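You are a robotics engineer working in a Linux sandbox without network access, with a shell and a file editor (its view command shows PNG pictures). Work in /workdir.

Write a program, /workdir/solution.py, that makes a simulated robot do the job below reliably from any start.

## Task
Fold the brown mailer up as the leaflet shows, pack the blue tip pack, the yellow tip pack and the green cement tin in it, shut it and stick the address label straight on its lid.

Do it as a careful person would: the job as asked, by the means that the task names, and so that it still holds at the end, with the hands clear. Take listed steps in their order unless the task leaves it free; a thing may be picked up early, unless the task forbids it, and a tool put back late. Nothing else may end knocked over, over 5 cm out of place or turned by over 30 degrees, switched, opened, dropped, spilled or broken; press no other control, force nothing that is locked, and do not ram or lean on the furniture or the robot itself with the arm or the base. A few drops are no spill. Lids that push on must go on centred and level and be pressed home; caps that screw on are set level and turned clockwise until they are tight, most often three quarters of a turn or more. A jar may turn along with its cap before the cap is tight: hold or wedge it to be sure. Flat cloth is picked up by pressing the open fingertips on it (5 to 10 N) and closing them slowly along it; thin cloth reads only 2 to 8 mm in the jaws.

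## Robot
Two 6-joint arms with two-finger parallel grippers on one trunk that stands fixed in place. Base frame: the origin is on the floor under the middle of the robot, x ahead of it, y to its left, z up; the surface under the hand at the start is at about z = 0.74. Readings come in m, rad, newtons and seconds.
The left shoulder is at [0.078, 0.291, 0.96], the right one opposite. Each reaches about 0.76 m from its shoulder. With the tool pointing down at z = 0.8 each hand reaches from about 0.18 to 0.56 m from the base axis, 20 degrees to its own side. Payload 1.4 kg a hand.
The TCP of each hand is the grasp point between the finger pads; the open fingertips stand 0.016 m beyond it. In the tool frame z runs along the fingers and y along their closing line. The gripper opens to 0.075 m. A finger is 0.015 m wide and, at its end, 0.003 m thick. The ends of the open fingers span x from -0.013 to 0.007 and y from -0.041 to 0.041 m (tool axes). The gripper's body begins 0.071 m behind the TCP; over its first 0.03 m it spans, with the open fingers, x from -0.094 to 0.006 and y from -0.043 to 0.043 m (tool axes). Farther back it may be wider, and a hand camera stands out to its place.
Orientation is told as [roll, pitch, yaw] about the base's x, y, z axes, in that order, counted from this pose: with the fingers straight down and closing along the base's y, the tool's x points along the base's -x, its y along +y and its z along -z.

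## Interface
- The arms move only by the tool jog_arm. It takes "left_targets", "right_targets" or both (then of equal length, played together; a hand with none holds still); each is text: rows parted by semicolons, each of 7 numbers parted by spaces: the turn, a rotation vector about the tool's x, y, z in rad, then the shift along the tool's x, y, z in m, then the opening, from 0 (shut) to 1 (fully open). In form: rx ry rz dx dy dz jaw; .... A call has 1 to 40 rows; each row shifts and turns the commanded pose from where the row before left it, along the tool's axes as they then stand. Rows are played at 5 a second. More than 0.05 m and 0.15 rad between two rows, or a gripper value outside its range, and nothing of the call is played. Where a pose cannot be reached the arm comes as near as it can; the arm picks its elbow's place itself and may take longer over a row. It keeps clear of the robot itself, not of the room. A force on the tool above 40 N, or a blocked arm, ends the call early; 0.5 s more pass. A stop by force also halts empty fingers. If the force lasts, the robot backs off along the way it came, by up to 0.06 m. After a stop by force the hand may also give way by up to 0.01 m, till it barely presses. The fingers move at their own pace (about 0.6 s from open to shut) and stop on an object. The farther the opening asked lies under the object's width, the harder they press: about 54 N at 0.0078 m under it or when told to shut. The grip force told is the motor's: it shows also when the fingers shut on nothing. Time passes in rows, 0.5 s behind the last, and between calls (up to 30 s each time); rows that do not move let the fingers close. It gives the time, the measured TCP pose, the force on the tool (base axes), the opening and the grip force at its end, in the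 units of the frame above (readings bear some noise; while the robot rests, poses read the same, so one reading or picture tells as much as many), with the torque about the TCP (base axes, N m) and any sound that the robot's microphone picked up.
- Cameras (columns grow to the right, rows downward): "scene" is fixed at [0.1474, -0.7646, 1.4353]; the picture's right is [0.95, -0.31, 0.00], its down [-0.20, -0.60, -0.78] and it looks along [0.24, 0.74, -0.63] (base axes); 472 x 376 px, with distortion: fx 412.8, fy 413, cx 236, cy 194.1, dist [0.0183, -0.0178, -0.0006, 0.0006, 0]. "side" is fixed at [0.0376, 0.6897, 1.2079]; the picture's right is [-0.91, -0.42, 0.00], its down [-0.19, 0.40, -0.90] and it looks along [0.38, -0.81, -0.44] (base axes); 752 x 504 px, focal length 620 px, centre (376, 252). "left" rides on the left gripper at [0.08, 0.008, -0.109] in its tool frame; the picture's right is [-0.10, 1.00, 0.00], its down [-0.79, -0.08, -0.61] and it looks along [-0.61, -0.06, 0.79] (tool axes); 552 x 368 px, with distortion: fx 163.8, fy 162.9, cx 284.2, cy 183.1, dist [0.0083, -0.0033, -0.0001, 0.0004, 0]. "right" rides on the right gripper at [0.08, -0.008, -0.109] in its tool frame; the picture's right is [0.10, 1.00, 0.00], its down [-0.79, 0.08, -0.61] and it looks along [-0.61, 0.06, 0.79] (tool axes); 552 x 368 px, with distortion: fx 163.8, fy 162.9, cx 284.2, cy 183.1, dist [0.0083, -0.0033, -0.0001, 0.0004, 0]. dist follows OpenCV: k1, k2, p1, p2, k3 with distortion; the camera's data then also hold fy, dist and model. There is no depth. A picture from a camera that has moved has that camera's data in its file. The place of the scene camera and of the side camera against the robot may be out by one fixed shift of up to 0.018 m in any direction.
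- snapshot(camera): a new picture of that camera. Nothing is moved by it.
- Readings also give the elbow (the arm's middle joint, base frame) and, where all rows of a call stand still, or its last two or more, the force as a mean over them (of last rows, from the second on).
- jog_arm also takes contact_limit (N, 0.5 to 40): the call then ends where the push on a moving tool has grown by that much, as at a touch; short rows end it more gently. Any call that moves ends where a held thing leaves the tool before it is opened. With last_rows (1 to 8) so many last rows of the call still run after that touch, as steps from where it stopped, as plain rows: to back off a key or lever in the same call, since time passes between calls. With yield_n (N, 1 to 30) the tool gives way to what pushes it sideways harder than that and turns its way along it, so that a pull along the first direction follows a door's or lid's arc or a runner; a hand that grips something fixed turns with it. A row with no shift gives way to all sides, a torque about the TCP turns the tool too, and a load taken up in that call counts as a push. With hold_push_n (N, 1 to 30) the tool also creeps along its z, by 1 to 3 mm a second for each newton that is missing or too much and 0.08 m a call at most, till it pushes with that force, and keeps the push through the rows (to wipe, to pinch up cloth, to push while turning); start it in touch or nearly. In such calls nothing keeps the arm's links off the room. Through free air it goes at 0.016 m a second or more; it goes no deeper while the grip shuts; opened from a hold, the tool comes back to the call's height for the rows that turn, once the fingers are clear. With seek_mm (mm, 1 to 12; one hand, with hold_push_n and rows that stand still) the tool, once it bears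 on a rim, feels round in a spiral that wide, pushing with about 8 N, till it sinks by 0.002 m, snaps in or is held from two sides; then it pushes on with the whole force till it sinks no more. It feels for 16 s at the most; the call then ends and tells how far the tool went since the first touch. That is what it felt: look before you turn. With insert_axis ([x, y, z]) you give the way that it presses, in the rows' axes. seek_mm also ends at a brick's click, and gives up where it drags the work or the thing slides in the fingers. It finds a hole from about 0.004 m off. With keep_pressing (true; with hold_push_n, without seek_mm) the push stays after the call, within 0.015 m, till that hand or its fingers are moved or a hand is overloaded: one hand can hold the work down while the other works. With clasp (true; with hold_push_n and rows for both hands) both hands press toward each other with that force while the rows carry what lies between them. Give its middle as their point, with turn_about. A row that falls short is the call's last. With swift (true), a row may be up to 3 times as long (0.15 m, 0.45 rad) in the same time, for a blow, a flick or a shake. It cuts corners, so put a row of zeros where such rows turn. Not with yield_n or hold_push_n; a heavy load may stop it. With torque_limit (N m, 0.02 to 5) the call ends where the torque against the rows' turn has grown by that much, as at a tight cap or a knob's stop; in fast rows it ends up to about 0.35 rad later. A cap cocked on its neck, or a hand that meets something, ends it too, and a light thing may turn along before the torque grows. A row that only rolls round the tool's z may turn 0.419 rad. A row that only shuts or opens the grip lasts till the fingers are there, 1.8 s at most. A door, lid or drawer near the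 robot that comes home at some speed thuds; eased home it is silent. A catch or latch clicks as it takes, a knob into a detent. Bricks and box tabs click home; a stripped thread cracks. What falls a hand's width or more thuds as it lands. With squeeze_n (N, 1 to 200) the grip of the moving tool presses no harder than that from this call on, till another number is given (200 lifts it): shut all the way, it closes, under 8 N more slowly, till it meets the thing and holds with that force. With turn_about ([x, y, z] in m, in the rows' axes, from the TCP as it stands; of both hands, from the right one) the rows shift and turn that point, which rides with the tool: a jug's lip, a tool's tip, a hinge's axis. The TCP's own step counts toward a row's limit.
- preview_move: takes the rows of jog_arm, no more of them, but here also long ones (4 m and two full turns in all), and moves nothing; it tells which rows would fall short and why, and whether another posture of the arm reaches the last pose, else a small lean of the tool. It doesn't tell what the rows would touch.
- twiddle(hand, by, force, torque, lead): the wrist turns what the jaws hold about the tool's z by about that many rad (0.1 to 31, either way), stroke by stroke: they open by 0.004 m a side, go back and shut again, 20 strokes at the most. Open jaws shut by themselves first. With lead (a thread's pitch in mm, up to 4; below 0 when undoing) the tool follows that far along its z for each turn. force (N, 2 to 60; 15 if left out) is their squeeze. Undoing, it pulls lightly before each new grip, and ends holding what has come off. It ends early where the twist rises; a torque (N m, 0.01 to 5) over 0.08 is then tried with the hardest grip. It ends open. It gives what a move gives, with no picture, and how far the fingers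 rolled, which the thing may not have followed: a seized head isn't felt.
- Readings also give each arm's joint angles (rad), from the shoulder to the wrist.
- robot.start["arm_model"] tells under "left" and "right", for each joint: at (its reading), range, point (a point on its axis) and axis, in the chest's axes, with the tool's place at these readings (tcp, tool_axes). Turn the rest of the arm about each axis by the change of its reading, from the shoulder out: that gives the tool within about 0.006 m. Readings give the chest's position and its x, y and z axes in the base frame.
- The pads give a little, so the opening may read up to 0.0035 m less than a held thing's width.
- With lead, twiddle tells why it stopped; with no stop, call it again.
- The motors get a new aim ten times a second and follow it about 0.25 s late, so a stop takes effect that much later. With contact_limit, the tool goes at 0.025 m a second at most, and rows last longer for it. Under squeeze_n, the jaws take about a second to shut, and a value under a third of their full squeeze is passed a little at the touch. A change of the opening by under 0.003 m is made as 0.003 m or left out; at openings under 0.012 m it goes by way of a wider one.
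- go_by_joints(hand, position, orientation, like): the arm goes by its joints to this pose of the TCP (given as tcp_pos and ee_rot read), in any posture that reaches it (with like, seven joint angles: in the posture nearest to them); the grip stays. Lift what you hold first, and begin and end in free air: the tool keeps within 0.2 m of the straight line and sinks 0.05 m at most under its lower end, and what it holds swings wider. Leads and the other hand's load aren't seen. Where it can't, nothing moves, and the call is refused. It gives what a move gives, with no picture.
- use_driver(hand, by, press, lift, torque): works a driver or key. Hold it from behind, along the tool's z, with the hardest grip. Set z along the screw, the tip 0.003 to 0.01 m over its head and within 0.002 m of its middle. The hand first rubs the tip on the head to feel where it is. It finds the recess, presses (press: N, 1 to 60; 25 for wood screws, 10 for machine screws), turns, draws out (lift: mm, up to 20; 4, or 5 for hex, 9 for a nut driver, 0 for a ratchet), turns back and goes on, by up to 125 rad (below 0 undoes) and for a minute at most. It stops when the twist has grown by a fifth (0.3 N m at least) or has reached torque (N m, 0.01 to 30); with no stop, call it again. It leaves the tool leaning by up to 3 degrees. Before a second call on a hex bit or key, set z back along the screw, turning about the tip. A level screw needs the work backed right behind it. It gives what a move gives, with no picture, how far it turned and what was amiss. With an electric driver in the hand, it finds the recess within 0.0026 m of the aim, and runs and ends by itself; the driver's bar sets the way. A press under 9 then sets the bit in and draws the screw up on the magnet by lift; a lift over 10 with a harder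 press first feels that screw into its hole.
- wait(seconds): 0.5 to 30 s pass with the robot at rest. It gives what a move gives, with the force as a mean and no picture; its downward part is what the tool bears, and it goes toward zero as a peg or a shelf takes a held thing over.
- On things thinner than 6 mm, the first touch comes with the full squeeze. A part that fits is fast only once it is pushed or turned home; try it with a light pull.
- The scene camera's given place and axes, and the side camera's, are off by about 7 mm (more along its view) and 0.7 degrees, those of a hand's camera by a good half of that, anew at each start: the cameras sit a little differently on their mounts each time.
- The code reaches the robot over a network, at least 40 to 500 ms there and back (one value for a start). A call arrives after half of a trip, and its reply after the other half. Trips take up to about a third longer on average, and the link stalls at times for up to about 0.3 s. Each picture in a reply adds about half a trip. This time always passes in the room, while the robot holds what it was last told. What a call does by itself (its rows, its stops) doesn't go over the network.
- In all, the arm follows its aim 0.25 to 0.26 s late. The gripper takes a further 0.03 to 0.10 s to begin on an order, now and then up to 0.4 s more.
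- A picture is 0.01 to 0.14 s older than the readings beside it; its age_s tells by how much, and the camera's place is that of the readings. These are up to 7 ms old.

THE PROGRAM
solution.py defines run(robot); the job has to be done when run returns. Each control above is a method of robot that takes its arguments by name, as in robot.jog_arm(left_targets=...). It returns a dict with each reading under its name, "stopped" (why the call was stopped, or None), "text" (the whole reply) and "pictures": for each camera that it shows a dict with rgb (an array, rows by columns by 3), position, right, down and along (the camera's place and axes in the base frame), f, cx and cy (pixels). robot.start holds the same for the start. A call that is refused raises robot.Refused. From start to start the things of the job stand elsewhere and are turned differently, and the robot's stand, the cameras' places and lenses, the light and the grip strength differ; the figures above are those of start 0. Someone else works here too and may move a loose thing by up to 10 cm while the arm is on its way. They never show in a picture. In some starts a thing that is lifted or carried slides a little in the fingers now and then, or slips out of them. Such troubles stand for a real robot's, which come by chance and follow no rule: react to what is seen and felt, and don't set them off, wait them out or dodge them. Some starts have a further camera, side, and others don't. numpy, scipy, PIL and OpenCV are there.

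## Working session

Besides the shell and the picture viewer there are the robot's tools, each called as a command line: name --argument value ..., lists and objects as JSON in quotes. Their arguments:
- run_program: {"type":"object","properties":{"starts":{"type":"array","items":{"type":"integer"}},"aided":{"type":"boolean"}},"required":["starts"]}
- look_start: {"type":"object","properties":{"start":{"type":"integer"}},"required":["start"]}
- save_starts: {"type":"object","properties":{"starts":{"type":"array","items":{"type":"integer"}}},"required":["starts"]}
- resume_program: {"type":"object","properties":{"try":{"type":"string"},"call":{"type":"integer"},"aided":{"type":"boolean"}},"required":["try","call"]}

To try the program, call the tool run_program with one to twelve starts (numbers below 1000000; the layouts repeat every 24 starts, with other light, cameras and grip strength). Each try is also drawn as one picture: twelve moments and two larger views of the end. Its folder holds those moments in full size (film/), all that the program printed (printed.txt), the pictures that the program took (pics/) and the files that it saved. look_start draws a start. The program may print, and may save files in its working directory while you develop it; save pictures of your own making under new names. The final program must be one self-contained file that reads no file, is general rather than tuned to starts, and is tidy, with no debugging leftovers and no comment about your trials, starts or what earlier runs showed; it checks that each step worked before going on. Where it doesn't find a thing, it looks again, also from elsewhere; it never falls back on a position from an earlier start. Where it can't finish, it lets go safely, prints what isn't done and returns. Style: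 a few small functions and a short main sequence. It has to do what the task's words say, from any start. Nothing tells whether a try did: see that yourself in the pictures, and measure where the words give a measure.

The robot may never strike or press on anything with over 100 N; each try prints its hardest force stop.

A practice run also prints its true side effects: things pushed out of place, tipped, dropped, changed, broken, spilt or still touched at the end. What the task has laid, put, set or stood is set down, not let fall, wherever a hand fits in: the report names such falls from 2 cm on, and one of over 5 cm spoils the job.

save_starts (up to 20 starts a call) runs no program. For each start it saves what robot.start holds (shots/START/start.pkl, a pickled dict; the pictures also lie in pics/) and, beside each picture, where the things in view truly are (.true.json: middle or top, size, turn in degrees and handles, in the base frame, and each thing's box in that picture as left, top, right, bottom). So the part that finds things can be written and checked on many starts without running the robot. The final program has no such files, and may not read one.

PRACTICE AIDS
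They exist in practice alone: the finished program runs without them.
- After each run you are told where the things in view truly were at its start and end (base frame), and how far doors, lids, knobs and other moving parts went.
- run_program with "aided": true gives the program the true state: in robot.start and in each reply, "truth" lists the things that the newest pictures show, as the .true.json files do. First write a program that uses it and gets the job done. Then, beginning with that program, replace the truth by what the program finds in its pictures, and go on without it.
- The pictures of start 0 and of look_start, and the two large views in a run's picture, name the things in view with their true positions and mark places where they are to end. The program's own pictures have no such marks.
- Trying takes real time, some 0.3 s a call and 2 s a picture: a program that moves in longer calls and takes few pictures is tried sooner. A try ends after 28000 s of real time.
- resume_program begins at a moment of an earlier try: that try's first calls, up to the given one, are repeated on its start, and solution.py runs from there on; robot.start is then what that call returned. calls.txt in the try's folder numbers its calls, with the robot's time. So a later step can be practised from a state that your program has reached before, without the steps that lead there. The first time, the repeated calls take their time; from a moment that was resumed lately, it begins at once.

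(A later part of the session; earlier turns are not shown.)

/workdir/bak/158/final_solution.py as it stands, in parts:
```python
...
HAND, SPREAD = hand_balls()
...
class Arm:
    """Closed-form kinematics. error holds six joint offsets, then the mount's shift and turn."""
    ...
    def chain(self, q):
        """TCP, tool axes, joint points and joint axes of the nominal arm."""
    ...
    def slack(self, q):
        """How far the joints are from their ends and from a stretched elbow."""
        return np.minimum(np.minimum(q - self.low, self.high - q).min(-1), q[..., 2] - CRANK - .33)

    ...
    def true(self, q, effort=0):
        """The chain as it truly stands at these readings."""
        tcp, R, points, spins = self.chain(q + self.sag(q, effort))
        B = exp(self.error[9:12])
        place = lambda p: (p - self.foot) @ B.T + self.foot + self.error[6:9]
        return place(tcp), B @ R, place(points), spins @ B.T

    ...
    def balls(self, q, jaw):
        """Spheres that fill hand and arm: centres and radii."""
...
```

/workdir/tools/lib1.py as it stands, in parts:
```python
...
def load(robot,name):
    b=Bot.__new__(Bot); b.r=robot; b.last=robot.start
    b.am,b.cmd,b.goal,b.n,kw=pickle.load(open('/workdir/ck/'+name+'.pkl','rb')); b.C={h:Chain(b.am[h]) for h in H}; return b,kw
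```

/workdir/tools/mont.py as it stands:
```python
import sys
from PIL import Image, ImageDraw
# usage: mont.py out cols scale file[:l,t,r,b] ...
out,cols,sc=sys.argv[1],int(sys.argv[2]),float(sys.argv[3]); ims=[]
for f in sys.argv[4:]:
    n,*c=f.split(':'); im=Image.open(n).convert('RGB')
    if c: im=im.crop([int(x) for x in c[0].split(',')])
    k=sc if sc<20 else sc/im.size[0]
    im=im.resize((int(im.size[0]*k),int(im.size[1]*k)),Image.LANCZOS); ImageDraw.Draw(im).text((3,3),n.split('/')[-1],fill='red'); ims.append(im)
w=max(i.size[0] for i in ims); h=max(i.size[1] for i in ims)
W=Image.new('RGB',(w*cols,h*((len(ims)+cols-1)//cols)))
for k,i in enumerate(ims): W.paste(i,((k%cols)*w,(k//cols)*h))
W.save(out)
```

View /workdir/v/m.png

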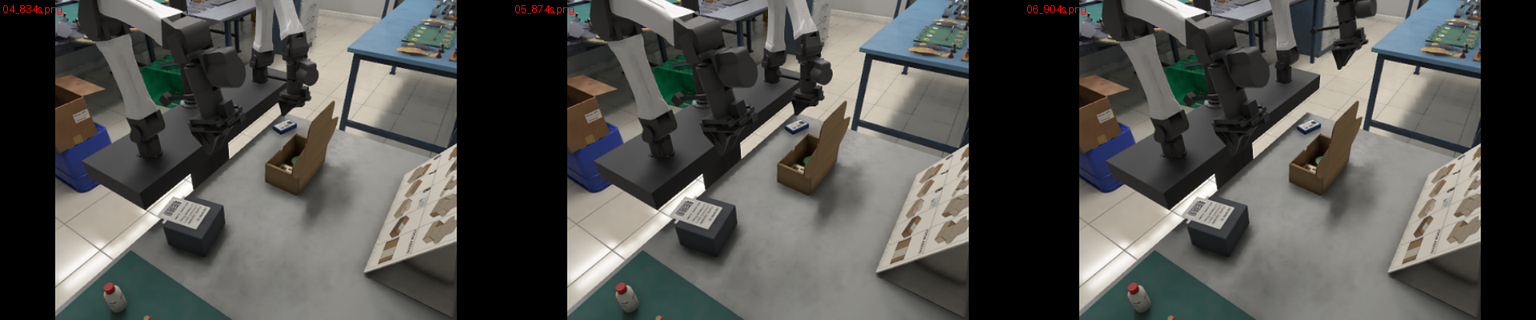

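```bash
cd /workdir && cat src/f_hand.py
```

```text
# ---------------------------------------------------------------- handling

SURVEY = [(.38, .12, .91, 15, -25, 0), (.43, .16, .87, 35, -35, 30), (.49, .06, .88, 18, 0, 40), (.36, -.04, .87, 10, 0, 90),
          (.33, .07, .88, 0, 0, -30), (.4, .03, .87, 8, 0, -90), (.47, -.06, .87, 30, 10, -40), (.36, .05, .87, 38, 30, -20)]
LOOKOUTS = [(.36, .3, .95, 35, 0, 0), (.25, .25, .95, 0, 0, 60), (.45, .2, .97, 50, 20, 0)]
LENS, FOCUS = np.array([.08, 0, -.109]), np.array([.01, 0, .1])
Load = namedtuple('Load', 'grip low high')


def pointing(out, tilt, roll):
    """Tool axes with the fingers tilted from straight down toward a level direction; unrolled, the camera is behind them."""
    return axes(out * np.sin(rad(tilt)) - Z * np.cos(rad(tilt)), -out) @ turn(Z, roll)


class Handler(Watcher):
    """Moves that all steps share."""
    keeper = None

    def hover(self, hand, x, y, z, tilt, swing=0, roll=0, jaw=OPEN):
        """Travels to a place given for the left hand, or to its mirror image for the right one."""
        (R, t), arm = self.pose, self.arms[hand]
        place = np.array([x, y * arm.side, z])
        out = turn(Z, swing * arm.side) @ unit((place - arm.foot) * [1, 1, 0])
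        self.travel(hand, Aim(place, pointing(out, tilt, roll * arm.side), jaw).moved(R.T, -R.T @ t))

    def leave(self, hand):
        """Takes a pressing hand off its work."""
        if self.goal[hand].force.any():
            slack = self.aim(hand).but(force=NONE)
            self.move(**{hand: [slack, slack.by(Z * .01), slack.by(unit(Z - slack.R[:, 2]) * .05)]})

    def park(self, *hands):
        """Puts hands up on their own sides."""
        for hand in hands:
            self.leave(hand)
            if norm(self.goal[hand].tcp - [.3, .3 * self.arms[hand].side, .97]) > .03:
                self.hover(hand, .3, .3, .97, 17, jaw=self.goal[hand].jaw)

    def approach(self, hand, aim, look=True):
        """Travels to an aim, once the other hand has made room for it, and sees that the mailer is still there."""
        other = OTHER[hand]
        there = self.arms[hand].balls(self.solve(hand, [aim])[0][0], aim.jaw)
        busy = self.goal[other].force.any() or self.goal[other].jaw == 0
        if not busy and gap_between(there, self.arms[other].balls(self.joints(other), OPEN)) < .04:
            self.park(other)
        self.leave(hand)
        self.travel(hand, aim)
        if look and self.look(hand) > .018:
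            raise Failed('the mailer has moved')

    def touch_down(self, hand, aim, push=6, look=True):
        """Comes down gently on an aim, and presses."""
        self.approach(hand, aim.by(Z * .045), look)
        self.move(**{hand: [aim.by(Z * h, force=NONE) for h in (.008, .004, .001, -.001)] + [aim.but(force=aim.force * Z)]}, push=push)

    def grasped(self, hand, low=.0008, high=.005):
        self.trace('pinch', hand)
        if not low < self.width(hand) < high:
            raise Failed(f'the {hand} hand missed its grip')

    def pinch(self, hand, aim, way=None, high=.005):
        """Comes in along the fingers, or from another way, and shuts them on card."""
        aim = aim.on(TIP).but(force=NONE, jaw=.03)
        self.approach(hand, aim.by(-aim.R[:, 2] * .055 if way is None else way))
        self.move(**{hand: [aim, aim.but(jaw=0)]}, step=.012, squeeze=200)
        self.grasped(hand, high=high)
        if norm(self.felt(hand).p - aim.p) > .016:
            raise Failed(f'the {hand} hand has run into the card')

    def let_go(self, hand, jaw=.03, back=.055, up=0.):
        aim = self.felt(hand).on(TIP).but(force=NONE)
        self.move(**{hand: [aim, aim.but(jaw=jaw), aim.by(Z * up - aim.R[:, 2] * back, jaw=jaw)]})

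    def steady(self, hand):
        """Sees that a hand that holds the mailer has not slipped off it."""
        self.trace('steady', hand)
        if self.felt(hand).p[2] < self.aim(hand).p[2] - .01:
            raise Failed(f'the {hand} hand has slipped off')

    def carries(self, hand):
        """Whether a hand still has the thing that it took."""
        if hand in self.loads and not self.loads[hand].low < self.width(hand) < self.loads[hand].high:
            self.unload(hand)
        return hand in self.loads

    def unload(self, hand):
        del self.loads[hand]
        self.arms[hand].load = np.zeros((0, 4))

    def back_off(self):
        """Frees the hands from whatever they touch but do not carry, and parks them. One that keeps the mailer in shape stays."""
        hands = [hand for hand in HANDS if hand != self.keeper]
        for hand in sorted(hands, key=self.holding):
            with suppress(Failed):
                if self.carries(hand):
                    self.move(**{hand: self.felt(hand).by(Z * .04, force=NONE)})
                elif self.felt(hand).tcp[2] < .21 or self.width(hand) < .016:
                    self.let_go(hand, np.clip(self.width(hand) + .01, .025, OPEN))
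        for hand in sorted(hands, key=lambda hand: -self.felt(hand).tcp[2]):
            with suppress(Failed):
                self.park(hand)

    def put_back(self):
        """Sets what the hands still carry down where they took it."""
        self.keeper = None
        for hand in filter(self.carries, HANDS):
            grip = self.loads[hand].grip.moved(self.pose[0].T, -self.pose[0].T @ self.pose[1])
            with suppress(Failed):
                self.approach(hand, grip.by(Z * .05), look=False)
                self.move(**{hand: grip}, step=.008)
                self.unload(hand)
        self.back_off()

    def stands(self, hand, spots, brace=NONE, height=CARD):
        """Ways for a hand to press the mailer down with both fingertips, each as hard as the soft arm may."""
        arm, (R, t) = self.arms[hand], self.pose
        costs, aims = [], []
        for (cost, spot), tilt, swing, flip in product(spots, (12, 28, 42), range(-120, 121, 30), (0, 180)):
            out = turn(Z, swing) @ unit(((t - arm.foot) @ R + [*spot, 0]) * [1, 1, 0])
            costs.append(cost)
            aims.append(Aim([*spot, height], pointing(out, tilt, flip), .03, brace - 25 * Z, TOE if flip else HEEL))
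        q = self.solve(hand, aims)[0]
        forces = np.maximum((25 - 1.5 * self.attempt) * np.minimum(*(bearable(arm.effort(q, R @ f - 25 * Z)) for f in (NONE, 1.3 * brace))), 13)
        slacks = arm.slack(self.solve(hand, [aim.by(Z * .05) for aim in aims])[0])
        return [(cost + (25 - f) / 40, [aim.but(force=brace - f * Z)])
                for cost, aim, f, slack in zip(costs, aims, forces, slacks) if slack > -.05]

    def team(self, hand, options, states, touch, spots, brace=NONE):
        """Picks one of the options for a hand's work, and has the other hand hold the mailer down for it."""
        other = OTHER[hand]
        work = self.rank(hand, options, states, touch, keep=40)
        stands = self.stands(other, spots, brace)
        held = self.aim(other).but(force=brace + self.aim(other).force * Z)
        if self.holding(other):
            stands += [(cost - .25, [held]) for cost, spot in spots if norm(held.p[:2] - spot) < .015]
        choice, stand = self.pair(work, self.rank(other, stands, states, keep=400))
        if stands[stand][1][0] is not held:
            self.leave(hand)
            self.touch_down(other, stands[stand][1][0])
        return choice

    def pick(self, hand, options, states, touch, later=None):
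        """Picks one of the options for a hand's work next to the other hand, which may go to a later aim meanwhile."""
        beside = [self.aim(OTHER[hand])] + [later or self.aim(OTHER[hand])] * (len(options[0][1]) - 1)
        other = self.rank(OTHER[hand], [(0, beside)], [{}], least=-np.inf)[0]._replace(grade=1.1)
        return self.pair(self.rank(hand, options, states, touch, keep=40), [other])[0]

    def watch(self, hand, point, normal):
        """Brings a hand's camera near to a face, as squarely as the hand can get at it."""
        arm, (R, t) = self.arms[hand], self.pose
        out, options = unit((point + (t - arm.foot) @ R) * [1, 1, 0]), []
        for tilt, swing, roll in product((5, 15, 25, 35, 45), (-30, 0, 30), range(-120, 121, 30)):
            aim = Aim(point, pointing(turn(Z, swing) @ out, tilt, roll), OPEN, point=FOCUS)
            options.append((1 + unit(aim.R @ (FOCUS - LENS)) @ normal, [aim]))
        self.approach(hand, options[self.pick(hand, options, [{}], [])][1][0], look=False)

    def check(self, name, expected, least, **spans):
        """Looks whether a crease that has just been bent has stayed so."""
        self.angles[name] = expected
        self.look(*HANDS, 'scene', spans={**spans, name: (0, expected + 20)})
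        if self.angles[name] < least:
            raise Failed(f'the {name} has not stayed up')

    def persist(self, step, *creases, tries=4):
        """Runs a step. If it fails, the hands back off, look at the creases in question and try again."""
        for self.attempt in range(tries):
            try:
                return step()
            except Failed as trouble:
                if self.attempt == tries - 1:
                    raise
                print(f'Trying again, as {trouble}.')
            self.back_off()
            for _ in range(2):
                with suppress(Failed):
                    self.look(*HANDS, *self.fixed, spans={name: (0, 90 if name == 'lid' else 110) for name in creases if name not in self.locked})

    def calibrate(self):
        """Finds the flat blank, and learns the errors of arms and cameras from pictures of it."""
        self.forget()
        views = [self.view(name) for name in (*HANDS, *self.fixed)]
        self.search(views, range(-180, 180, 30))
        self.state[POSE][2] = (self.state[POSE][2] + 270) % 360 - 270
        self.unsettle(.02, 4)
        for hand in HANDS:
            self.park(OTHER[hand])
            for place in SURVEY:
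                self.hover(hand, *place)
                views.append(self.view(hand))
            self.sight_fingers([view for view in views if view.name == hand])
        self.park('right')
        met = self.refine(views, (2, 1.5, 1, .5, .25, .1, 0, 0))
        self.trace('look', views, met)
        if met < .8:
            raise Failed('the flat mailer is not to be made out')

    def locate(self, name):
        """Finds a thing with all cameras, if need be from other places."""
        hand = 'right' if name == LABEL else 'left'
        for place in LOOKOUTS:
            with suppress(Failed):
                return self.find(name, [self.view(camera) for camera in (hand, *self.fixed)])
            self.hover(hand, *place)
        self.find(name, [self.view(hand)])

    def sight(self, hand, name, closely=True):
        """Looks at a thing from near by, and sees that it is still where it was."""
        before, view = self.things[name], self.view(hand)
        self.find(name, [view, self.view('scene')], view if closely else None)
        if norm(self.things[name].centre - before.centre) > .02:
            raise Failed(f'the {name} has moved')

    def place_of(self, name):
        """A thing's middle and turn in the mailer's frame."""
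        (R, t), thing = self.pose, self.things[name]
        return (thing.centre - t) @ R, thing.yaw - self.state[POSE][2]
```

```bash
cd /workdir; cat > solution.py <<'E'
def run(robot):
    print(robot.start['text'][:1500])
E
cat src/b_arm.py
```

```text
# ---------------------------------------------------------------- the arms

JOINTS = [0, 1, 3, 4, 5, 6]
GAIN = np.array([80, 80, 80, 10, 10, 10.])
LAG = np.array([.142, .142, .142, .162, .162, .162])
FRICTION = np.array([2.5, 4.5, 4, 3, 2.5, 4]) * 1e-3
SAG = rad([.05, .05, .02, .29, .6, 0])
SHOULDER, UPPER, FORE, CRANK, DROP = .02, .264, .2523, .2404, .074
WRIST = np.array([-.044, 0, -.1663])
TIP = np.array([0, 0, .016])
OPEN = .075


def balls_along(a, b, r, n):
    return [(*p, r) for p in np.linspace(a, b, n)]


def hand_balls():
    """Spheres that fill the shut hand, in tool axes, and the way each one goes as the jaws open."""
    finger = [(-.003, .0015, .013, .003), (.003, .0015, .013, .003), (.002, .002, .005, .004), (-.008, .002, .005, .004)]
    finger += balls_along((.001, .003, -.005), (-.018, .003, -.005), .005, 3)
    finger += balls_along((-.001, .005, -.018), (-.029, .005, -.018), .007, 3)
    finger += balls_along((-.005, .009, -.036), (-.048, .009, -.038), .011, 4)
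    finger += balls_along((-.009, .015, -.058), (-.08, .015, -.058), .015, 4)
    body = [b for y in (-.03, 0, .03) for b in balls_along((-.012, y, -.078), (-.076, y, -.078), .018, 3)]
    body += balls_along((-.044, 0, -.105), (-.044, 0, -.166), .031, 3)
    body += balls_along((0, 0, -.125), (.055, 0, -.125), .01, 4) + [(.085, 0, -.117, .02)]
    balls = np.vstack([finger, np.array(finger) * [1, -1, 1, 1], body])
    return balls, np.repeat([.5, -.5, 0], [len(finger), len(finger), len(body)])


HAND, SPREAD = hand_balls()
LINKS = [.032, .032, .032, .028, .028, .05, .068, .066, .056, .049, .046, .042, .045, .045, .045, .045]


class Arm:
    """Closed-form kinematics. error holds six joint offsets, then the mount's shift and turn."""

    def __init__(self, model, chest, error):
        self.side = np.sign(model['point'][0][1])
        self.foot = np.array([*model['point'][0][:2], model['point'][1][2]]) + chest
        self.low, self.high = np.array(model['range'])[JOINTS].T
        self.error, self.load = error, np.zeros((0, 4))

    def chain(self, q):
        """TCP, tool axes, joint points and joint axes of the nominal arm."""
        q = np.moveaxis(np.asarray(q), -1, 0)[..., None]
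        out = U * np.cos(q[0]) - V * self.side * np.sin(q[0])
        across = np.cross(Z, out)
        way = lambda angle: out * np.sin(angle) + Z * np.cos(angle)
        pitch = q[1] + q[2] + q[3]
        shoulder = self.foot + SHOULDER * out
        elbow = shoulder + UPPER * way(q[1])
        knuckle = elbow + FORE * way(q[1] + q[2] - CRANK)
        wrist = knuckle + DROP * way(pitch)
        swing = way(pitch - np.pi / 2)
        z = way(pitch) * np.sin(q[4]) - across * self.side * np.cos(q[4])
        x = -swing * np.cos(q[5]) + np.cross(z, swing) * self.side * np.sin(q[5])
        R = np.stack([x, np.cross(z, x), z], -1)
        points = np.stack([self.foot + 0 * out, shoulder, elbow, knuckle, wrist, wrist], -2)
        spins = np.stack([0 * out - Z * self.side, across, across, across, swing * self.side, -z * self.side], -2)
        return wrist - R @ WRIST, R, points, spins

    def joints(self, tcp, R):
        """Nominal joint angles for a pose; out of reach, the elbow's angle is below its range."""
        wrist = tcp + R @ WRIST - self.foot
        out = unit(wrist * [1, 1, 0])
        z = R[..., 2]
        pitch = np.arctan2(-dot(z, out), -z[..., 2]) + np.pi
        r = dot(wrist, out) - SHOULDER - DROP * np.sin(pitch)
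        h = wrist[..., 2] - DROP * np.cos(pitch)
        c = (r * r + h * h - UPPER ** 2 - FORE ** 2) / (2 * UPPER * FORE)
        bend = np.arccos(np.clip(c, -1, 1))
        q1 = np.arctan2(r, h) - np.arctan2(FORE * np.sin(bend), UPPER + FORE * np.cos(bend))
        swing = -out * np.cos(pitch)[..., None] + Z * np.sin(pitch)[..., None]
        return np.stack([-self.side * np.arctan2(out[..., 1], out[..., 0]), q1,
                         bend + CRANK - np.maximum(c - 1, 0), pitch - q1 - bend - CRANK,
                         np.arccos(np.clip(-self.side * dot(z, np.cross(Z, out)), -1, 1)),
                         np.arctan2(self.side * dot(R[..., 0], np.cross(z, swing)), -dot(R[..., 0], swing))], -1)

    def slack(self, q):
        """How far the joints are from their ends and from a stretched elbow."""
        return np.minimum(np.minimum(q - self.low, self.high - q).min(-1), q[..., 2] - CRANK - .33)

    def effort(self, q, force, point=TIP):
        """Joint torques that put a force on the work at a point of the tool."""
        tcp, R, points, spins = self.chain(q)
        return dot(np.cross(spins, (tcp + apply(R, point))[..., None, :] - points), np.asarray(force)[..., None, :])

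    def sag(self, q, effort=0):
        """How far the links stand from their readings, by offsets and under load."""
        tcp, R, points, spins = self.chain(q)
        middles = np.stack([points[..., 1:3, :].mean(-2), points[..., 2:4, :].mean(-2), points[..., 4, :],
                            tcp + R @ [-.03, 0, -.09]], -2)
        borne = np.array([[12, 10, 8, 8], [12, 10, 8, 8], [0, 10, 8, 8], [0, 0, 8, 8], [0, 0, 0, 8], [0, 0, 0, 8]])
        load = dot(np.cross(borne @ middles - borne.sum(1)[:, None] * points, -Z), spins) - effort
        return self.error[:6] + SAG * load + np.tanh(load / .1) * [0, 0, 0, .0024, 0, 0]

    def true(self, q, effort=0):
        """The chain as it truly stands at these readings."""
        tcp, R, points, spins = self.chain(q + self.sag(q, effort))
        B = exp(self.error[9:12])
        place = lambda p: (p - self.foot) @ B.T + self.foot + self.error[6:9]
        return place(tcp), B @ R, place(points), spins @ B.T

    def readings(self, tcp, R, force=np.zeros(3), point=TIP):
        """Readings at which the tool truly has this pose, and the torques for the force."""
        B = exp(self.error[9:12])
        q = self.joints((tcp - self.foot - self.error[6:9]) @ B + self.foot, B.T @ R)
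        effort = self.effort(q, force, point)
        return q - self.sag(q, effort), effort

    def balls(self, q, jaw):
        """Spheres that fill hand and arm: centres and radii."""
        tcp, R, points, spins = self.true(q)
        hand = HAND[:, :3] + SPREAD[:, None] * V * np.asarray(jaw)[..., None, None]
        shoulder, elbow, knuckle, wrist = (points[..., k, :] for k in (1, 2, 3, 4))
        swing, down = spins[..., 4, :] * self.side, unit(wrist - knuckle)
        crook = elbow + np.cross(unit(knuckle - elbow), .045 * spins[..., 2, :]) - .018 * self.side * spins[..., 2, :]
        arm = [wrist - .072 * swing, wrist - .035 * swing, wrist + .035 * swing, wrist + .07 * swing + .022 * down,
               wrist + .07 * swing - .015 * down, knuckle + .015 * down]
        arm += [crook + (knuckle - crook) * k for k in np.linspace(.12, .84, 6)]
        arm += [shoulder + (elbow - shoulder) * k for k in np.linspace(.25, 1, 4)]
        hand, load = (tcp[..., None, :] + p @ np.swapaxes(R, -1, -2) for p in (hand, self.load[:, :3]))
        return np.concatenate([hand, np.stack(arm, -2), load], -2), np.r_[HAND[:, 3], LINKS, self.load[:, 3]]


def bearable(effort):
    """The share of these joint torques that can be asked for before an arm counts as blocked."""
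    return 1 / np.maximum(abs(effort / GAIN / LAG).max(-1), 1)


def gap_between(a, b):
    """Least distance between two sets of spheres."""
    d = dot(a[0], a[0])[..., :, None] + dot(b[0], b[0])[..., None, :] - 2 * a[0] @ np.swapaxes(b[0], -1, -2)
    return (np.sqrt(np.maximum(d, 0)) - a[1][:, None] - b[1]).min((-1, -2))
```

resume_program --try "158_start173" --call 469 --aided true

```text
start 173: the program ran to its end; ended at 837 s after 0 calls; force stops 0; side effects: black tip pack is still touched; picture: runs/159_start173/film.png
truly, at the start (base frame, m): brown mailer middle [0.422, -0.038, 0.741], turned -154.0 degrees; blue tip pack middle [0.289, 0.188, 0.749], turned -139.0 degrees; brown mailer inside top [0.424, -0.041, 0.743], turned -154.0 degrees; yellow tip pack middle [0.422, 0.225, 0.749], turned -107.0 degrees; green cement tin middle [0.513, 0.22, 0.748], turned -75.0 degrees; address label middle [0.27, -0.394, 0.815], turned -78.0 degrees; label feeder middle [0.296, -0.389, 0.777], turned -78.0 degrees; brown mailer front wall middle [0.381, 0.046, 0.741], turned to 0.0 degrees (shut 90.0, open 0.0); brown mailer left front ear middle [0.49, 0.097, 0.741], turned to -0.0 degrees (shut 90.0, open 0.0); white dye bottle middle [0.285, -0.63, 0.782], turned -90.0 degrees; brown mailer right front ear middle [0.274, -0.008, 0.741], turned to -0.0 degrees (shut 90.0, open 0.0); dauber brush middle [0.395, -0.63, 0.778], turned 90.0 degrees; brown mailer left outer wall middle [0.543, 0.021, 0.741], turned to -0.0 degrees (shut 90.0, open 0.0); brown mailer right lid wing middle [0.399, -0.253, 0.741], turned to 0.0 degrees (shut 90.0, open 0.0); brown mailer left wall top middle [0.579, 0.039, 0.741], turned to 0.0 degrees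 (shut 90.0, open 0.0); brown mailer right outer wall middle [0.3, -0.097, 0.741], turned to -0.0 degrees (shut 90.0, open 0.0)
truly, at the end (base frame, m): brown mailer middle [0.403, -0.017, 0.741], turned -91.0 degrees; blue tip pack middle [0.244, 0.194, 0.749], turned -109.0 degrees; brown mailer inside top [0.407, -0.017, 0.743], turned -91.0 degrees; yellow tip pack middle [0.397, -0.049, 0.752], turned -1.0 degrees; green cement tin middle [0.398, 0.017, 0.752], turned -78.0 degrees; address label middle [0.27, -0.394, 0.815], turned -78.0 degrees; brown mailer left front ear middle [0.373, 0.079, 0.777], turned to 89.5 degrees (shut 90.0, open 0.0); brown mailer left outer wall middle [0.404, 0.082, 0.778], turned to 89.6 degrees (shut 90.0, open 0.0); brown mailer left inner wall middle [0.404, 0.075, 0.778], turned to 87.6 degrees (shut 90.0, open 0.0); brown mailer left wall top middle [0.404, 0.079, 0.814], turned to 91.8 degrees (shut 90.0, open 0.0); label feeder middle [0.296, -0.389, 0.777], turned -78.0 degrees; brown mailer left back ear middle [0.436, 0.078, 0.777], turned to 89.5 degrees (shut 90.0, open 0.0); brown mailer front wall middle [0.346, -0.016, 0.778], turned to 89.2 degrees (shut 90.0, open 0.0); brown mailer right lid wing middle [0.46, -0.132, 0.869], turned to 0.2 degrees (shut 90.0, open 0.0); brown mailer left lid wing middle [0.464, 0.096, 0.869], turned to 0.3 degrees (shut 90.0, open 0.0); brown mailer right wall top middle [0.401, -0.112, 0.814], turned to 92.0 degrees (shut 90.0, open 0.0)
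truly, parts that move: brown mailer front wall turns from 90 (shut) to 0 (open) degrees: 0 at the start, 0 to 139.6 on the way, 89.2 at the end; brown mailer left front ear turns from 90 (shut) to 0 (open) degrees: -0 at the start, -8.1 to 156.9 on the way, 89.5 at the end; brown mailer right front ear turns from 90 (shut) to 0 (open) degrees: -0 at the start, -9.3 to 155.3 on the way, 89.5 at the end; brown mailer left outer wall turns from 90 (shut) to 0 (open) degrees: -0 at the start, -0 to 90.4 on the way, 89.6 at the end; brown mailer right lid wing turns from 90 (shut) to 0 (open) degrees: 0 at the start, 0 to 0.3 on the way, 0.2 at the end; brown mailer left wall top turns from 90 (shut) to 0 (open) degrees: 0 at the start, -1.8 to 94.6 on the way, 91.8 at the end; brown mailer right outer wall turns from 90 (shut) to 0 (open) degrees: -0 at the start, -0 to 90.4 on the way, 89.6 at the end; brown mailer right back ear turns from 90 (shut) to 0 (open) degrees: 0 at the start, 0 to 172 on the way, 89.5 at the end
t: 836.5
left_tcp_pos: [0.2393, 0.1921, 0.775]
left_ee_rot: [-0.004, -0.128, 0.002]
left_wrist_force: [1.1, -0.3, 5.5]
left_ft_torque: [-0.03, 0.19, 0.03]
left_width: 0.0236
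left_finger_force: 0.1
left_joint angles: [0.489, 0.182, 0.0, 2.55, 0.297, 1.628, 0.487]
left_elbow: [0.12, 0.2681, 1.2199]
left hand out of reach, approached as far as the arm can: row 8 (row 8: the arm would meet the robot's body; short by 0.005 m and 0.017 rad)
right_tcp_pos: [0.3089, -0.302, 0.9887]
right_ee_rot: [-0.018, -0.37, 0.018]
right_wrist_force: [0.2, 1.2, 0.2]
right_ft_torque: [-0.02, 0.0, -0.05]
right_width: 0.0297
right_finger_force: 0.0
right_joint angles: [0.002, -0.264, 0.0, 2.019, 1.016, 1.581, -0.016]
right_elbow: [0.011, -0.2999, 1.2151]
left joints allow a turn about the tool's z of: [1.92, -1.571]
chest position: [-0.0001, -0.0001, 0.96]
chest axes: [[1.0, 0.0, 0.0001], [0.0, 1.0, 0.0], [-0.0001, 0.0, 1.0]]
```

```bash
cd /workdir && cp bak/158/final_solution.py solution.py; python3 - <<'E'
import pickle,numpy as np
exec(open('/workdir/solution.py').read())
st=pickle.load(open('shots/5/start.pkl','rb'))
arm=Arm(st['arm_model']['left'],np.array(st['chest position']),np.zeros(18))
print(arm.low,arm.high)
q=np.array([0.489,0.182,2.55,0.297,1.628,0.487])
print(arm.chain(q)[0],arm.true(q)[0],arm.slack(q))
c,r=arm.balls(q,.022); n=len(HAND)
m=np.maximum(c[:,0]-.17,c[:,2]-.85)-r
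for i in np.argsort(m)[:6]: print(i,n,c[i].round(3),r[i],m[i].round(4))
E
```

```text
[-2.58309 -1.53589  0.03491 -1.53589  0.03491 -2.05949] [3.01942 2.05949 3.05433 1.53589 3.10669 2.05949]
[0.23945576 0.19210083 0.7747398 ] [0.23780978 0.19301102 0.77381238] 0.5043300000000004
52 53 [0.139 0.193 0.88 ] 0.02 0.0098
51 53 [0.168 0.193 0.891] 0.01 0.0314
50 53 [0.187 0.193 0.894] 0.01 0.0336
49 53 [0.205 0.193 0.896] 0.01 0.0357
48 53 [0.223 0.193 0.898] 0.01 0.0429
42 53 [0.24  0.223 0.853] 0.018 0.0524
```

```bash
cd /workdir && for d in shots/*; do [ -e $d/pics/000_side.png ] || echo "no side: $d"; done; for d in runs/15[278]_start* runs/1[34]?_start*; do [ -d $d/pics ] && { ls $d/pics | grep -q side || echo "no side pic: $d"; }; done | head; awk '$2>1000 && $2<1062 {printf "%s:%s:%s ", $1,$2,substr($4,1,4)}' runs/158_start168/calls.txt; echo; ls runs/158_start168/pics | grep png | tail -42 | tr '\n' ' '; cat mk.sh; wc -l dev*.py tools/*.py | tail -30
```

```text
no side pic: runs/137_start80
637:1003.5:jog_ 638:1003.5:snap 639:1003.6:snap 640:1003.8:snap 641:1007.2:jog_ 642:1007.9:go_b 643:1009.1:jog_ 644:1009.2:snap 645:1011.5:jog_ 646:1014.6:jog_ 647:1014.7:snap 648:1017.0:jog_ 649:1018.6:jog_ 650:1019.4:jog_ 651:1021.1:jog_ 652:1022.9:jog_ 653:1022.9:snap 654:1023.1:snap 655:1023.2:snap 656:1026.0:jog_ 657:1030.6:jog_ 658:1030.7:snap 659:1030.8:snap 660:1030.9:snap 661:1035.2:jog_ 662:1035.2:snap 663:1035.3:snap 664:1037.3:jog_ 665:1041.1:jog_ 666:1041.2:snap 667:1041.3:snap 668:1041.4:snap 669:1041.5:snap 670:1042.0:snap 671:1042.1:snap 672:1042.3:snap 673:1042.4:snap 674:1042.8:snap 675:1043.0:snap 676:1043.1:snap 677:1047.2:jog_ 678:1047.5:snap 679:1047.6:snap 680:1049.8:jog_ 681:1054.7:jog_ 682:1056.1:jog_ 683:1059.2:jog_ 684:1059.3:snap 685:1059.5:snap 686:1059.6:snap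 687:1059.8:snap 
691_left.png 692_right.png 693_scene.png 696_right.png 697_scene.png 698_side.png 700_right.png 701_scene.png 704_left.png 705_right.png 706_scene.png 707_side.png 708_left.png 709_right.png 710_scene.png 711_side.png 712_right.png 713_scene.png 714_side.png 716_right.png 717_scene.png 722_right.png 723_left.png 724_scene.png 725_side.png 727_right.png 729_left.png 730_scene.png 731_side.png 733_left.png 744_left.png 749_left.png 753_left.png 754_scene.png 755_side.png 756_left.png 757_scene.png 758_side.png 760_left.png 761_scene.png 762_side.png 763_left.png #!/bin/bash
# mk.sh 'develop args' [extra file]  -> dev solution.py
cd /workdir; cat src/[a-z]_*.py tools/dev.py $2 > solution.py; echo "run=develop($1)" >> solution.py; python3 -m py_compile solution.py
   15 tools/g1.py
   38 tools/g2.py
   11 tools/hs.py
   34 tools/kin.py
   22 tools/lay2.py
   26 tools/layouts.py
   66 tools/lib0.py
   74 tools/lib1.py
  107 tools/lib2.py
  115 tools/lib3.py
   84 tools/lib4.py
   18 tools/load.py
   33 tools/map.py
   13 tools/mont.py
    9 tools/pk.py
   20 tools/pr.py
   31 tools/pr2.py
   14 tools/pr3.py
   22 tools/pr4.py
    8 tools/rect.py
   16 tools/rv.py
   10 tools/sum.py
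   12 tools/t1.py
    7 tools/t2.py
   43 tools/t3.py
    9 tools/t4.py
   13 tools/t5.py
   12 tools/trk.py
   14 tools/vw.py
 1457 totalwc: 'dev*.py': No such file or directory
```

```bash
cd /workdir && ls runs/137_start80/pics | head -5; cat tools/dev.py; d=runs/158_start168/pics; python3 tools/mont.py v/m.png 3 0.85 $d/696_right.png $d/700_right.png $d/701_scene.png $d/712_right.png $d/716_right.png $d/717_scene.png
```

```text
119_scene.json
119_scene.png
122_left.json
122_left.png
126_right.json


import os, pickle, re, time
np.set_printoptions(precision=2,suppress=True,linewidth=200)
def mm(v): return '['+' '.join('%d'%x for x in np.round(np.array(v)*1e3))+']'
def pname(n):
    n=n[13:]
    return {'front wall':'front','back wall':'back'}.get(n) or n.replace(' wall top',' top').replace(' wall','').replace('lid wing','wing').replace('tuck flap','tuck').replace('lid tuck','tuck')
def angles_of(T):
    A={pname(n):t['now'] for n,t in T.items() if 'now' in t}; m=T.get('brown mailer')
    for n,t in T.items():
        w=pname(n).split()
        if m and len(w)==3 and w[2]=='ear' and w[1] not in A and abs(t['axis'][2])>.3:
            a=np.array(t['axis'])*np.sign(t['axis'][2]); A[w[1]]=deg(np.arctan2(a[2],a@turn(Z,m['yaw'])@V*(1 if w[1]=='back' else -1)))
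    return A
def short(n): return ''.join(w[0] for w in n.split()) if ' ' in n else n[:2].upper()
def notes(r): return ' // '.join(l for l in r['text'].split('\n') if l and not l.startswith(('t:','left_','right_','chest','left joints','right joints','stops so far')))
LOG=[None]
def say(*a):
    if LOG[0] is None: LOG[0]=open('log.txt','a',buffering=1)
    print(*a,file=LOG[0])
class Count:
    def __init__(s,r,n): s.r=r; s.n=n; s.start=r.start; s.Refused=r.Refused; s.truth=s.old={}
    def __getattr__(s,name):
        def f(**k):
            s.n+=1
            try: r=getattr(s.r,name)(**k)
            except s.Refused as e: say('  REFUSED',s.n,name,str(e)[:150]); raise
            if name=='go_by_joints': say('  anchor',s.n,k['hand'],mm(np.array(r[k['hand']+'_tcp_pos'])-k['position']),round(r['t']-s.bot.last['t'],1))
            if name=='snapshot':
                s.truth.update({t['name']:t for t in r.get('truth',[])})
                os.makedirs('views',exist_ok=True); pic=r['pictures'][k['camera']]
                pickle.dump((k['camera'],{**s.bot.last,**r,'pictures':{k['camera']:{**pic,'rgb':cv2.imencode('.png',pic['rgb'])[1]}}},s.bot.dump()),open('views/%03d.pkl'%s.n,'wb'))
            else:
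                s.old=s.truth or s.old; s.truth={}
                if notes(r): say('  NOTE',s.n,notes(r)[:160])
            return r
        return f
class Done(Exception): pass
class Dev(Labeller):
    sill=.3; first=last=ck=None; off=np.zeros(3); n_edges=0; shown={}; stage=0; dry=False
    def __init__(s,robot):
        start=robot.start; s.robot=Count(robot,0); s.robot.bot=s; s.skip=0
        if s.ck:
            d=pickle.load(open(s.ck,'rb')); d=d[2] if type(d) is tuple else d; s.robot.start={**start,'arm_model':d['am'],'pictures':dict.fromkeys(d['fixed']),'chest position':d['chest']}
        s.asleep=bool(s.ck); Labeller.__init__(s,s.robot); s.asleep=False; s.am=s.robot.start['arm_model']; s.chest=s.robot.start['chest position']
        if s.ck: s.restore(d); s.skip=s.stage+1; s.stage=0
    def anchor(s,h):
        if not s.asleep: return Labeller.anchor(s,h)
        s.command[h],s.wanted[h]=s.measured(h),s.joints(h)
    def dump(s):
        d={k:v for k,v in vars(s).items() if k not in('robot','arms','goal','things','last','skip','loads','watching','asleep')}
        return deepcopy(dict(d,goal={h:vars(g) for h,g in s.goal.items()},things={n:tuple(b) for n,b in s.things.items()},load=s.arms['left'].load,n=s.robot.n,rload=s.arms['right'].load,held={h:(vars(l.grip),*l[1:]) for h,l in s.loads.items()}))
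    def restore(s,d):
        d=deepcopy(d); s.state[:]=d.pop('state'); s.robot.n=d.pop('n'); s.arms['left'].load=d.pop('load'); s.arms['right'].load=d.pop('rload',np.zeros((0,4))); s.loads={h:Load(Aim(**l[0]),*l[1:]) for h,l in d.pop('held',{}).items()}; s.goal={h:Aim(**g) for h,g in d.pop('goal').items()}; s.things={n:Block(*b) for n,b in d.pop('things').items()}; vars(s).update(d); s.command={h:(*c[:2],s.goal[h].jaw) for h,c in s.command.items()}
    def persist(s,step,*a,**k):
        s.stage+=1
        if s.stage<s.skip: return
        name=getattr(step,'__name__',None) or step.func.__name__+' '+str(step.args[0])
        say('==',s.stage,name,'call',s.robot.n,'t',s.last['t'])
        def logged():
            try: return step()
            except Failed as e: say('  FAILED',s.robot.n,e); raise
        Labeller.persist(s,logged,*a,**{**k,**({'tries':s.tries} if s.tries else {})})
        if not s.dry: pickle.dump(s.dump(),open('ck%d.pkl'%s.stage,'wb'))
        if s.stage==s.stop: raise Done
    def pack_all(s):
        if s.skip<=14: return Labeller.pack_all(s)
        for u,floor in (.034, CARD), (-.034, CARD), (0, .021):
            waiting=sorted([n for n in ITEMS if n in s.things] or ITEMS,key=lambda n:n in s.things and s.stage+1>=s.skip and (s.best_grip(n) is None,s.things[n].centre[0]))
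            s.persist(partial(s.pack,waiting[0],u,floor),tries=5)
    def glance(s,kind):
        if not s.peek or s.fine and s.stage not in s.fine: return ''
        s.robot.truth={}; os.makedirs('peek',exist_ok=True); os.makedirs('views',exist_ok=True)
        for c in s.fixed[::-1][:s.peek]:
            s.robot.n+=1; r=s.robot.r.snapshot(camera=c); p=r['pictures'][c]; s.robot.truth.update({t['name']:t for t in r.get('truth',[])})
            v=View(c,p,np.ones(3),s.state[SLOTS[c]]); x,y=v.project(s.pose[1]+Z*.08).astype(int); k=int(.19*v.f/norm(v.position-s.pose[1]))
            cv2.imwrite('peek/%03d_%s.png'%(s.robot.n,kind),cv2.resize(cv2.getRectSubPix(p['rgb'][...,::-1].copy(),(2*k,2*k),(int(x),int(y))),(360,360),interpolation=cv2.INTER_CUBIC))
        if kind!='step': pickle.dump((None,None,s.dump()),open('views/%03d.pkl'%s.robot.n,'wb'))
        T=s.robot.truth; m=T.get('brown mailer'); A=angles_of(T)
        return '| '+(m and '%s %.0f tilt%g '%(mm(m['centre']),m['yaw'],m['tilt']) or '')+' '.join('%s%.0f'%(short(n),a) for n,a in sorted(A.items()) if n not in s.locked and abs(a)>2.5 and (s.stage not in(12,13) or n[:4]!=('righ' if s.stage==12 else 'left') or 'ear' in n))
    def snap(s,kind,cams=('right',),h='right',thing=LABEL):
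        os.makedirs('peek',exist_ok=True); os.makedirs('views',exist_ok=True); T={}
        for c in cams:
            s.robot.n+=1; r=s.robot.r.snapshot(camera=c); p=r['pictures'][c]; T.update({t['name']:t for t in r.get('truth',[])})
            pickle.dump((c,{**s.last,**r,'pictures':{c:{**p,'rgb':cv2.imencode('.png',p['rgb'])[1]}}},s.dump()),open('views/%03d.pkl'%s.robot.n,'wb'))
            v=View(c,p,np.ones(3),s.state[SLOTS[c]],*((s.arms[c],s.joints(c)) if c in HANDS else ())); w=s.felt(h).on(TIP).moved(*s.pose).p; x,y=v.project(w).astype(int); k=int(.085*v.f/norm(v.position-w))
            cv2.imwrite('peek/%03d_%s.png'%(s.robot.n,kind),cv2.resize(cv2.getRectSubPix(p['rgb'][...,::-1].copy(),(2*k,2*k),(int(x),int(y))),(360,360),interpolation=cv2.INTER_CUBIC))
        t=T.get(thing); say('  snap',s.robot.n,kind,s.tell(h),t and '| %s %.0f tilt%s'%(mm(t['centre']),t['yaw'],t.get('tilt')))
    def tell(s,h):
        f=s.felt(h); return '%s %s d%s F%s w%.1f'%(h[0],mm(f.p),mm(f.p-s.aim(h).p),mm(f.force/1e3),s.width(h)*1e3)
    def follow(s,hand,at,marks,*a,**k):
        try: Labeller.follow(s,hand,at,marks,*a,**k)
        finally: say('  follow',round(marks[-1]),s.tell(hand),s.glance('follow'))
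    def trace(s,kind,*a):
        T=s.robot.old if kind=='look' and len(a[0])>8 else s.robot.truth
        if kind=='count': s.n_edges=a[0]
        elif kind=='step':
            if s.stage in s.steps: say('   step',round(a[1]),s.tell(a[0]),s.tell(OTHER[a[0]]),s.glance('step'))
        elif kind=='travel':
            if a[2].max()>.7 or a[3][:,3:5].min()<0: say('  travel',a[0][0],'%.1f'%a[2].max(),'qtscogl'[a[2].argmax()],*(mm(x[3:5]) for x in (a[3][0],a[3].min(0),a[3][-1])))
        elif kind=='pair':
            gap=min(gap_between(a[0].true,a[1].true).min(),gap_between(a[0].told,a[1].told).min()) if a[0] is not a[1] else .099
            say('  pair',a[0].index,a[1].index,'%.2f'%a[0].margins[0],mm(a[0].margins[1:]),'%.2f'%a[1].margins[0],mm(a[1].margins[1:]),mm([gap]))
        elif kind=='look':
            m=T.get('brown mailer'); A=angles_of(T); e=''
            if m:
                d=s.state[POSE]-[*m['centre'][:2],m['yaw']]
                if len(a[0])>8: s.off=d; say('  offsets',*(deg(s.arms[h].error[:6]).round(1) for h in HANDS),d)
                d=d-s.off; e='err%s %.1f'%(mm(d[:2]),d[2])+(' TILT %g'%m['tilt'] if m['tilt'] else '')
            say('  look',s.robot.n,''.join(v.name[0] if v.name!='side' else 'S' for v in a[0][:5]),'q%.2f n%d'%(a[1],s.n_edges),mm(s.state[48:50]),'%.1f'%s.state[50],e,
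                ' '.join('%s%.0f'%(short(n),s.angles[n])+('(%.0f)'%A[n] if n in A else '') for n in CREASES if n not in s.locked and (abs(s.angles[n]-s.shown.get(n,0))>2.5 or abs(A.get(n,s.angles[n])-s.angles[n])>3.5 and n[-3:] not in('top','ner'))))
            s.shown={n:s.angles[n] if abs(s.angles[n]-s.shown.get(n,0))>2.5 else s.shown.get(n,0) for n in CREASES}
        elif kind=='found':
            b,t=s.things[a[0]],T.get(a[0]); say('  found',short(a[0]),'%.2f'%s.score,mm(b.centre[:2]),'%.0f'%b.yaw,*(['err',mm((b.centre-t['centre'])[:2]-s.off[:2]),'%.1f'%((b.yaw-t['yaw']-s.off[2]+90)%180-90)] if t else []))
        elif kind=='snap':
            if s.peek: s.snap(a[0],('right',) if a[0] in('lifted','held','up') else s.fixed[-1:])
        elif kind=='spot': s.score=a[1]
        elif kind=='plan': say('  plan',*('%.3f,%.3f,%.0f'%tuple(p) for p in a[0]),*map(short,a[1]))
        elif isinstance(a[0],str) and a[0] in HANDS: say('  '+kind,s.robot.n,s.tell(a[0]),s.glance(kind))
        else: say('  '+kind,*a)
Dev.stop=0
Dev.tries=Dev.peek=0; Dev.fine=Dev.steps=()
def develop(source=None,stage=0,stop=0,tries=0,peek=0,fine=(),view=0,todo='',steps=()):
    Dev.tries,Dev.peek,Dev.fine,Dev.steps=tries,peek,fine,steps
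    def run(robot):
        start=os.getcwd().split('start')[-1]; Dev.stop=stop; Dev.ck=source and f'/workdir/runs/{source}_start{start}/ck{stage}.pkl'
        if view: Dev.ck=f'/workdir/runs/{source}_start{start}/views/{view:03d}.pkl'
        bot=Dev(robot)
        try:
            if todo: bot.attempt=0; bot.stage=bot.skip-1; exec(todo,globals(),{'b':bot}); raise Done
            fold_up(bot); bot.pack_all(); shut(bot); label(bot); bot.back_off(); say('DONE',bot.last['t'])
            for c in bot.fixed: bot.view(c)
        except Done: say('STOP',bot.robot.n)
        except Failed as e: print('FAILED at stage',bot.stage,e); say('GAVE UP')
    return run
```

View /workdir/v/m.png

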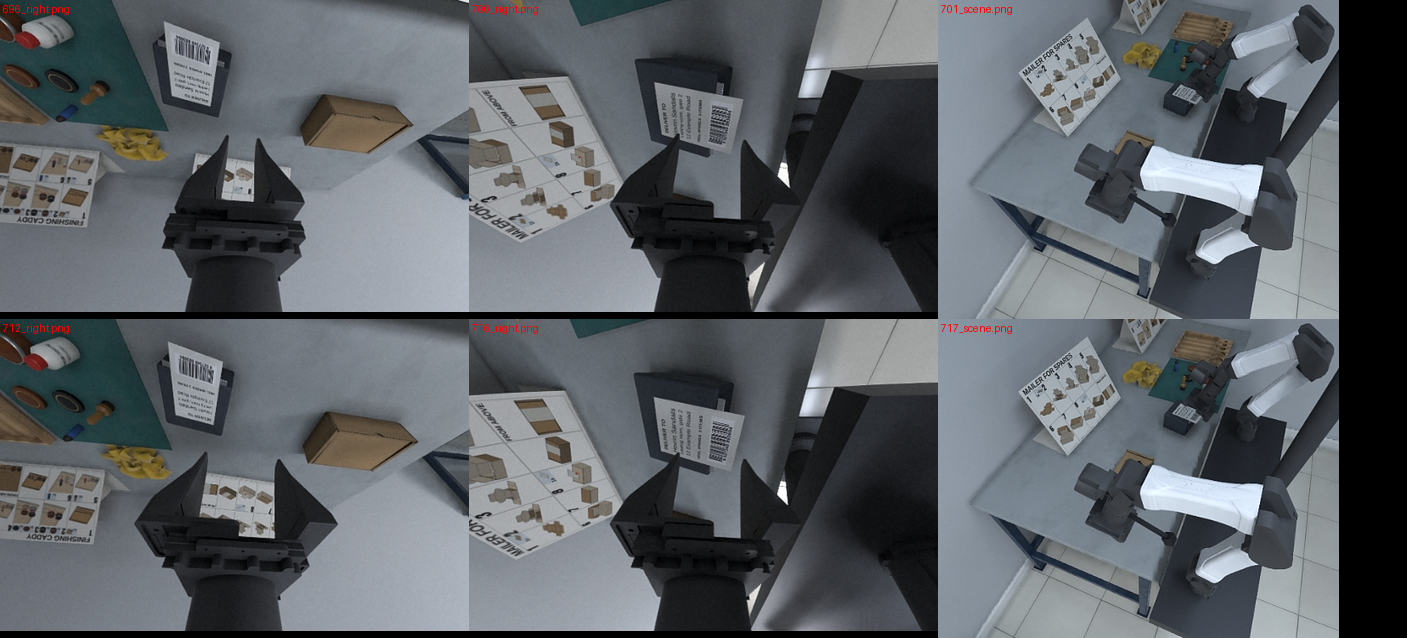

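```bash
cd /workdir && for d in runs/15[27]_start* runs/140_start* runs/139_start* runs/138_start*; do echo "$(basename $d | cut -c1-3,10-) $(grep 'found al' $d/log.txt | awk '{printf "%s ", $3}')"; done | awk '{printf "%s | ", $0} NR%4==0{print ""}'; cat tools/rv.py; cat runs/158_start168/pics/700_right.json | head -c 600
```

```text
152114 0.72 0.85 0.82 0.81  | 152115 0.70 0.81 0.80 0.88  | 152116 0.86 0.93 0.93 0.86  | 152117 0.72 0.81 0.80 0.46  | 
152118 0.66 0.79 0.77 0.81  | 152119 0.86 0.96 0.95 0.88  | 152120 0.85 0.90 0.90 0.35  | 152121 0.89  | 
152122 0.77 0.83 0.86 0.88  | 152123 0.83 0.89 0.91 0.95  | 152124 0.92 0.93 0.97 0.76  | 152125 0.78 0.86 0.86 0.76  | 
157146 0.66 0.79 0.82 0.83  | 157150 0.85 0.93 0.92 0.85  | 157151 0.87 0.96 0.95 0.97  | 157152 0.78 0.91 0.92 0.86  | 
157153 0.84 0.91 0.92 0.85  | 157154 0.90 0.93 0.93 0.86  | 157156 0.84 0.94 0.93 0.83  | 157157 0.88 0.96 0.97 0.86  | 
157158 0.87 0.99 0.99 0.84  | 157159 0.81 0.88 0.88 0.76  | 157164 0.83 0.92 0.93 0.83  | 157166 0.69 0.81 0.82 0.80  | 
140126 0.82  | 140127 0.87 0.93 0.95 0.95  | 140128 0.71 0.88 0.87 0.85  | 140129 0.79 0.89 0.86 0.81  | 
140130 0.83 0.81 0.78 0.81  | 140131 0.75 0.85 0.86 0.85  | 140132 0.77  | 140133 0.80 0.88 0.88 0.82  | 
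140134 0.85 0.93 0.93 0.90  | 140135 0.81 0.89 0.89 0.76  | 140136 0.78 0.94 0.96 0.69  | 140137 0.83 0.92 0.92 0.84  | 
139102 0.83  | 139103 0.89 0.97 0.97 0.96  | 139104 0.65 0.73 0.73 0.82  | 139105 0.85 0.91 0.91 0.83  | 
139106 0.86 0.96 0.95 0.87  | 139107 0.72 0.85 0.87 0.82  | 139108 0.82 0.88 0.89 0.84  | 139109 0.80 0.86 0.89 0.82  | 
139110 0.88 0.99 0.99 0.87  | 139111 0.83 0.90 0.90 0.71  | 139112 0.89  | 139113 0.75 0.84 0.83 0.78  | 
138100 0.62 0.73 0.73 0.56  | 138101 0.76 0.84 0.84 0.68  | 13890 0.81 0.93 0.92 0.89  | 13891 0.78 0.85 0.84 0.90  | 
13892 0.78 0.86 0.83 0.85  | 13893 0.66 0.82 0.75 0.64  | 13894 0.76 0.89 0.88 0.78  | 13895 0.79 0.91 0.90 0.88  | 
13896 0.77 0.85 0.86 0.57  | 13897 0.56 0.58 0.51 0.79  | 13898 0.76 0.87 0.88 0.83  | 13899 0.83 0.88 0.88 0.90  | 
import sys,pickle,glob,json,time,os,io
for f in sorted(glob.glob('/workdir/src/[a-z]_*.py'))+['/workdir/tools/dev.py']: exec(compile(open(f).read(),f,'exec'))
src=open('/workdir/tools/load.py').read(); exec(src[src.index('def draw'):])
LOG[0]=sys.stdout
class Replay:
    Refused=KeyError
    def __init__(s,run,st,n): s.dir=f'/workdir/runs/{run}_start{st}/views/'; s.n=n-1; s.truth=s.old={}
    def snapshot(s,camera):
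        while True:
            s.n+=1; cam,r,d=pickle.load(open(s.dir+'%03d.pkl'%s.n,'rb'))
            if cam==camera: break
        p=r['pictures'][cam]; s.truth.update({t['name']:t for t in r.get('truth',[])}); return {'pictures':{cam:{**p,'rgb':cv2.imdecode(p['rgb'],1)}}}
def at(run,st,n):
    cam,r,d=pickle.load(open(f'/workdir/runs/{run}_start{st}/views/{n:03d}.pkl','rb'))
    class R: start={**r,'arm_model':d['am'],'pictures':dict.fromkeys(d['fixed']),'chest position':d['chest']}; Refused=KeyError
    R.go_by_joints=lambda **k:{**r,'t':0}; Dev.anchor=lambda s,h:(s.command.update({h:s.measured(h)}),s.wanted.update({h:s.joints(h)})); b=Dev(R); b.restore(d); b.robot=Replay(run,st,n); b.last=r; return b
{"position": [0.2133, -0.4496, 0.9731], "right": [-0.931, 0.1041, -0.35], "down": [-0.1181, 0.8211, 0.5584], "along": [0.3455, 0.5611, -0.7522], "f": 163.8, "cx": 284.2, "cy": 183.1, "fy": 162.9, "dist": [0.0083, -0.0033, -0.0001, 0.0004, 0], "model": "radial", "age_s": 0.042}
```

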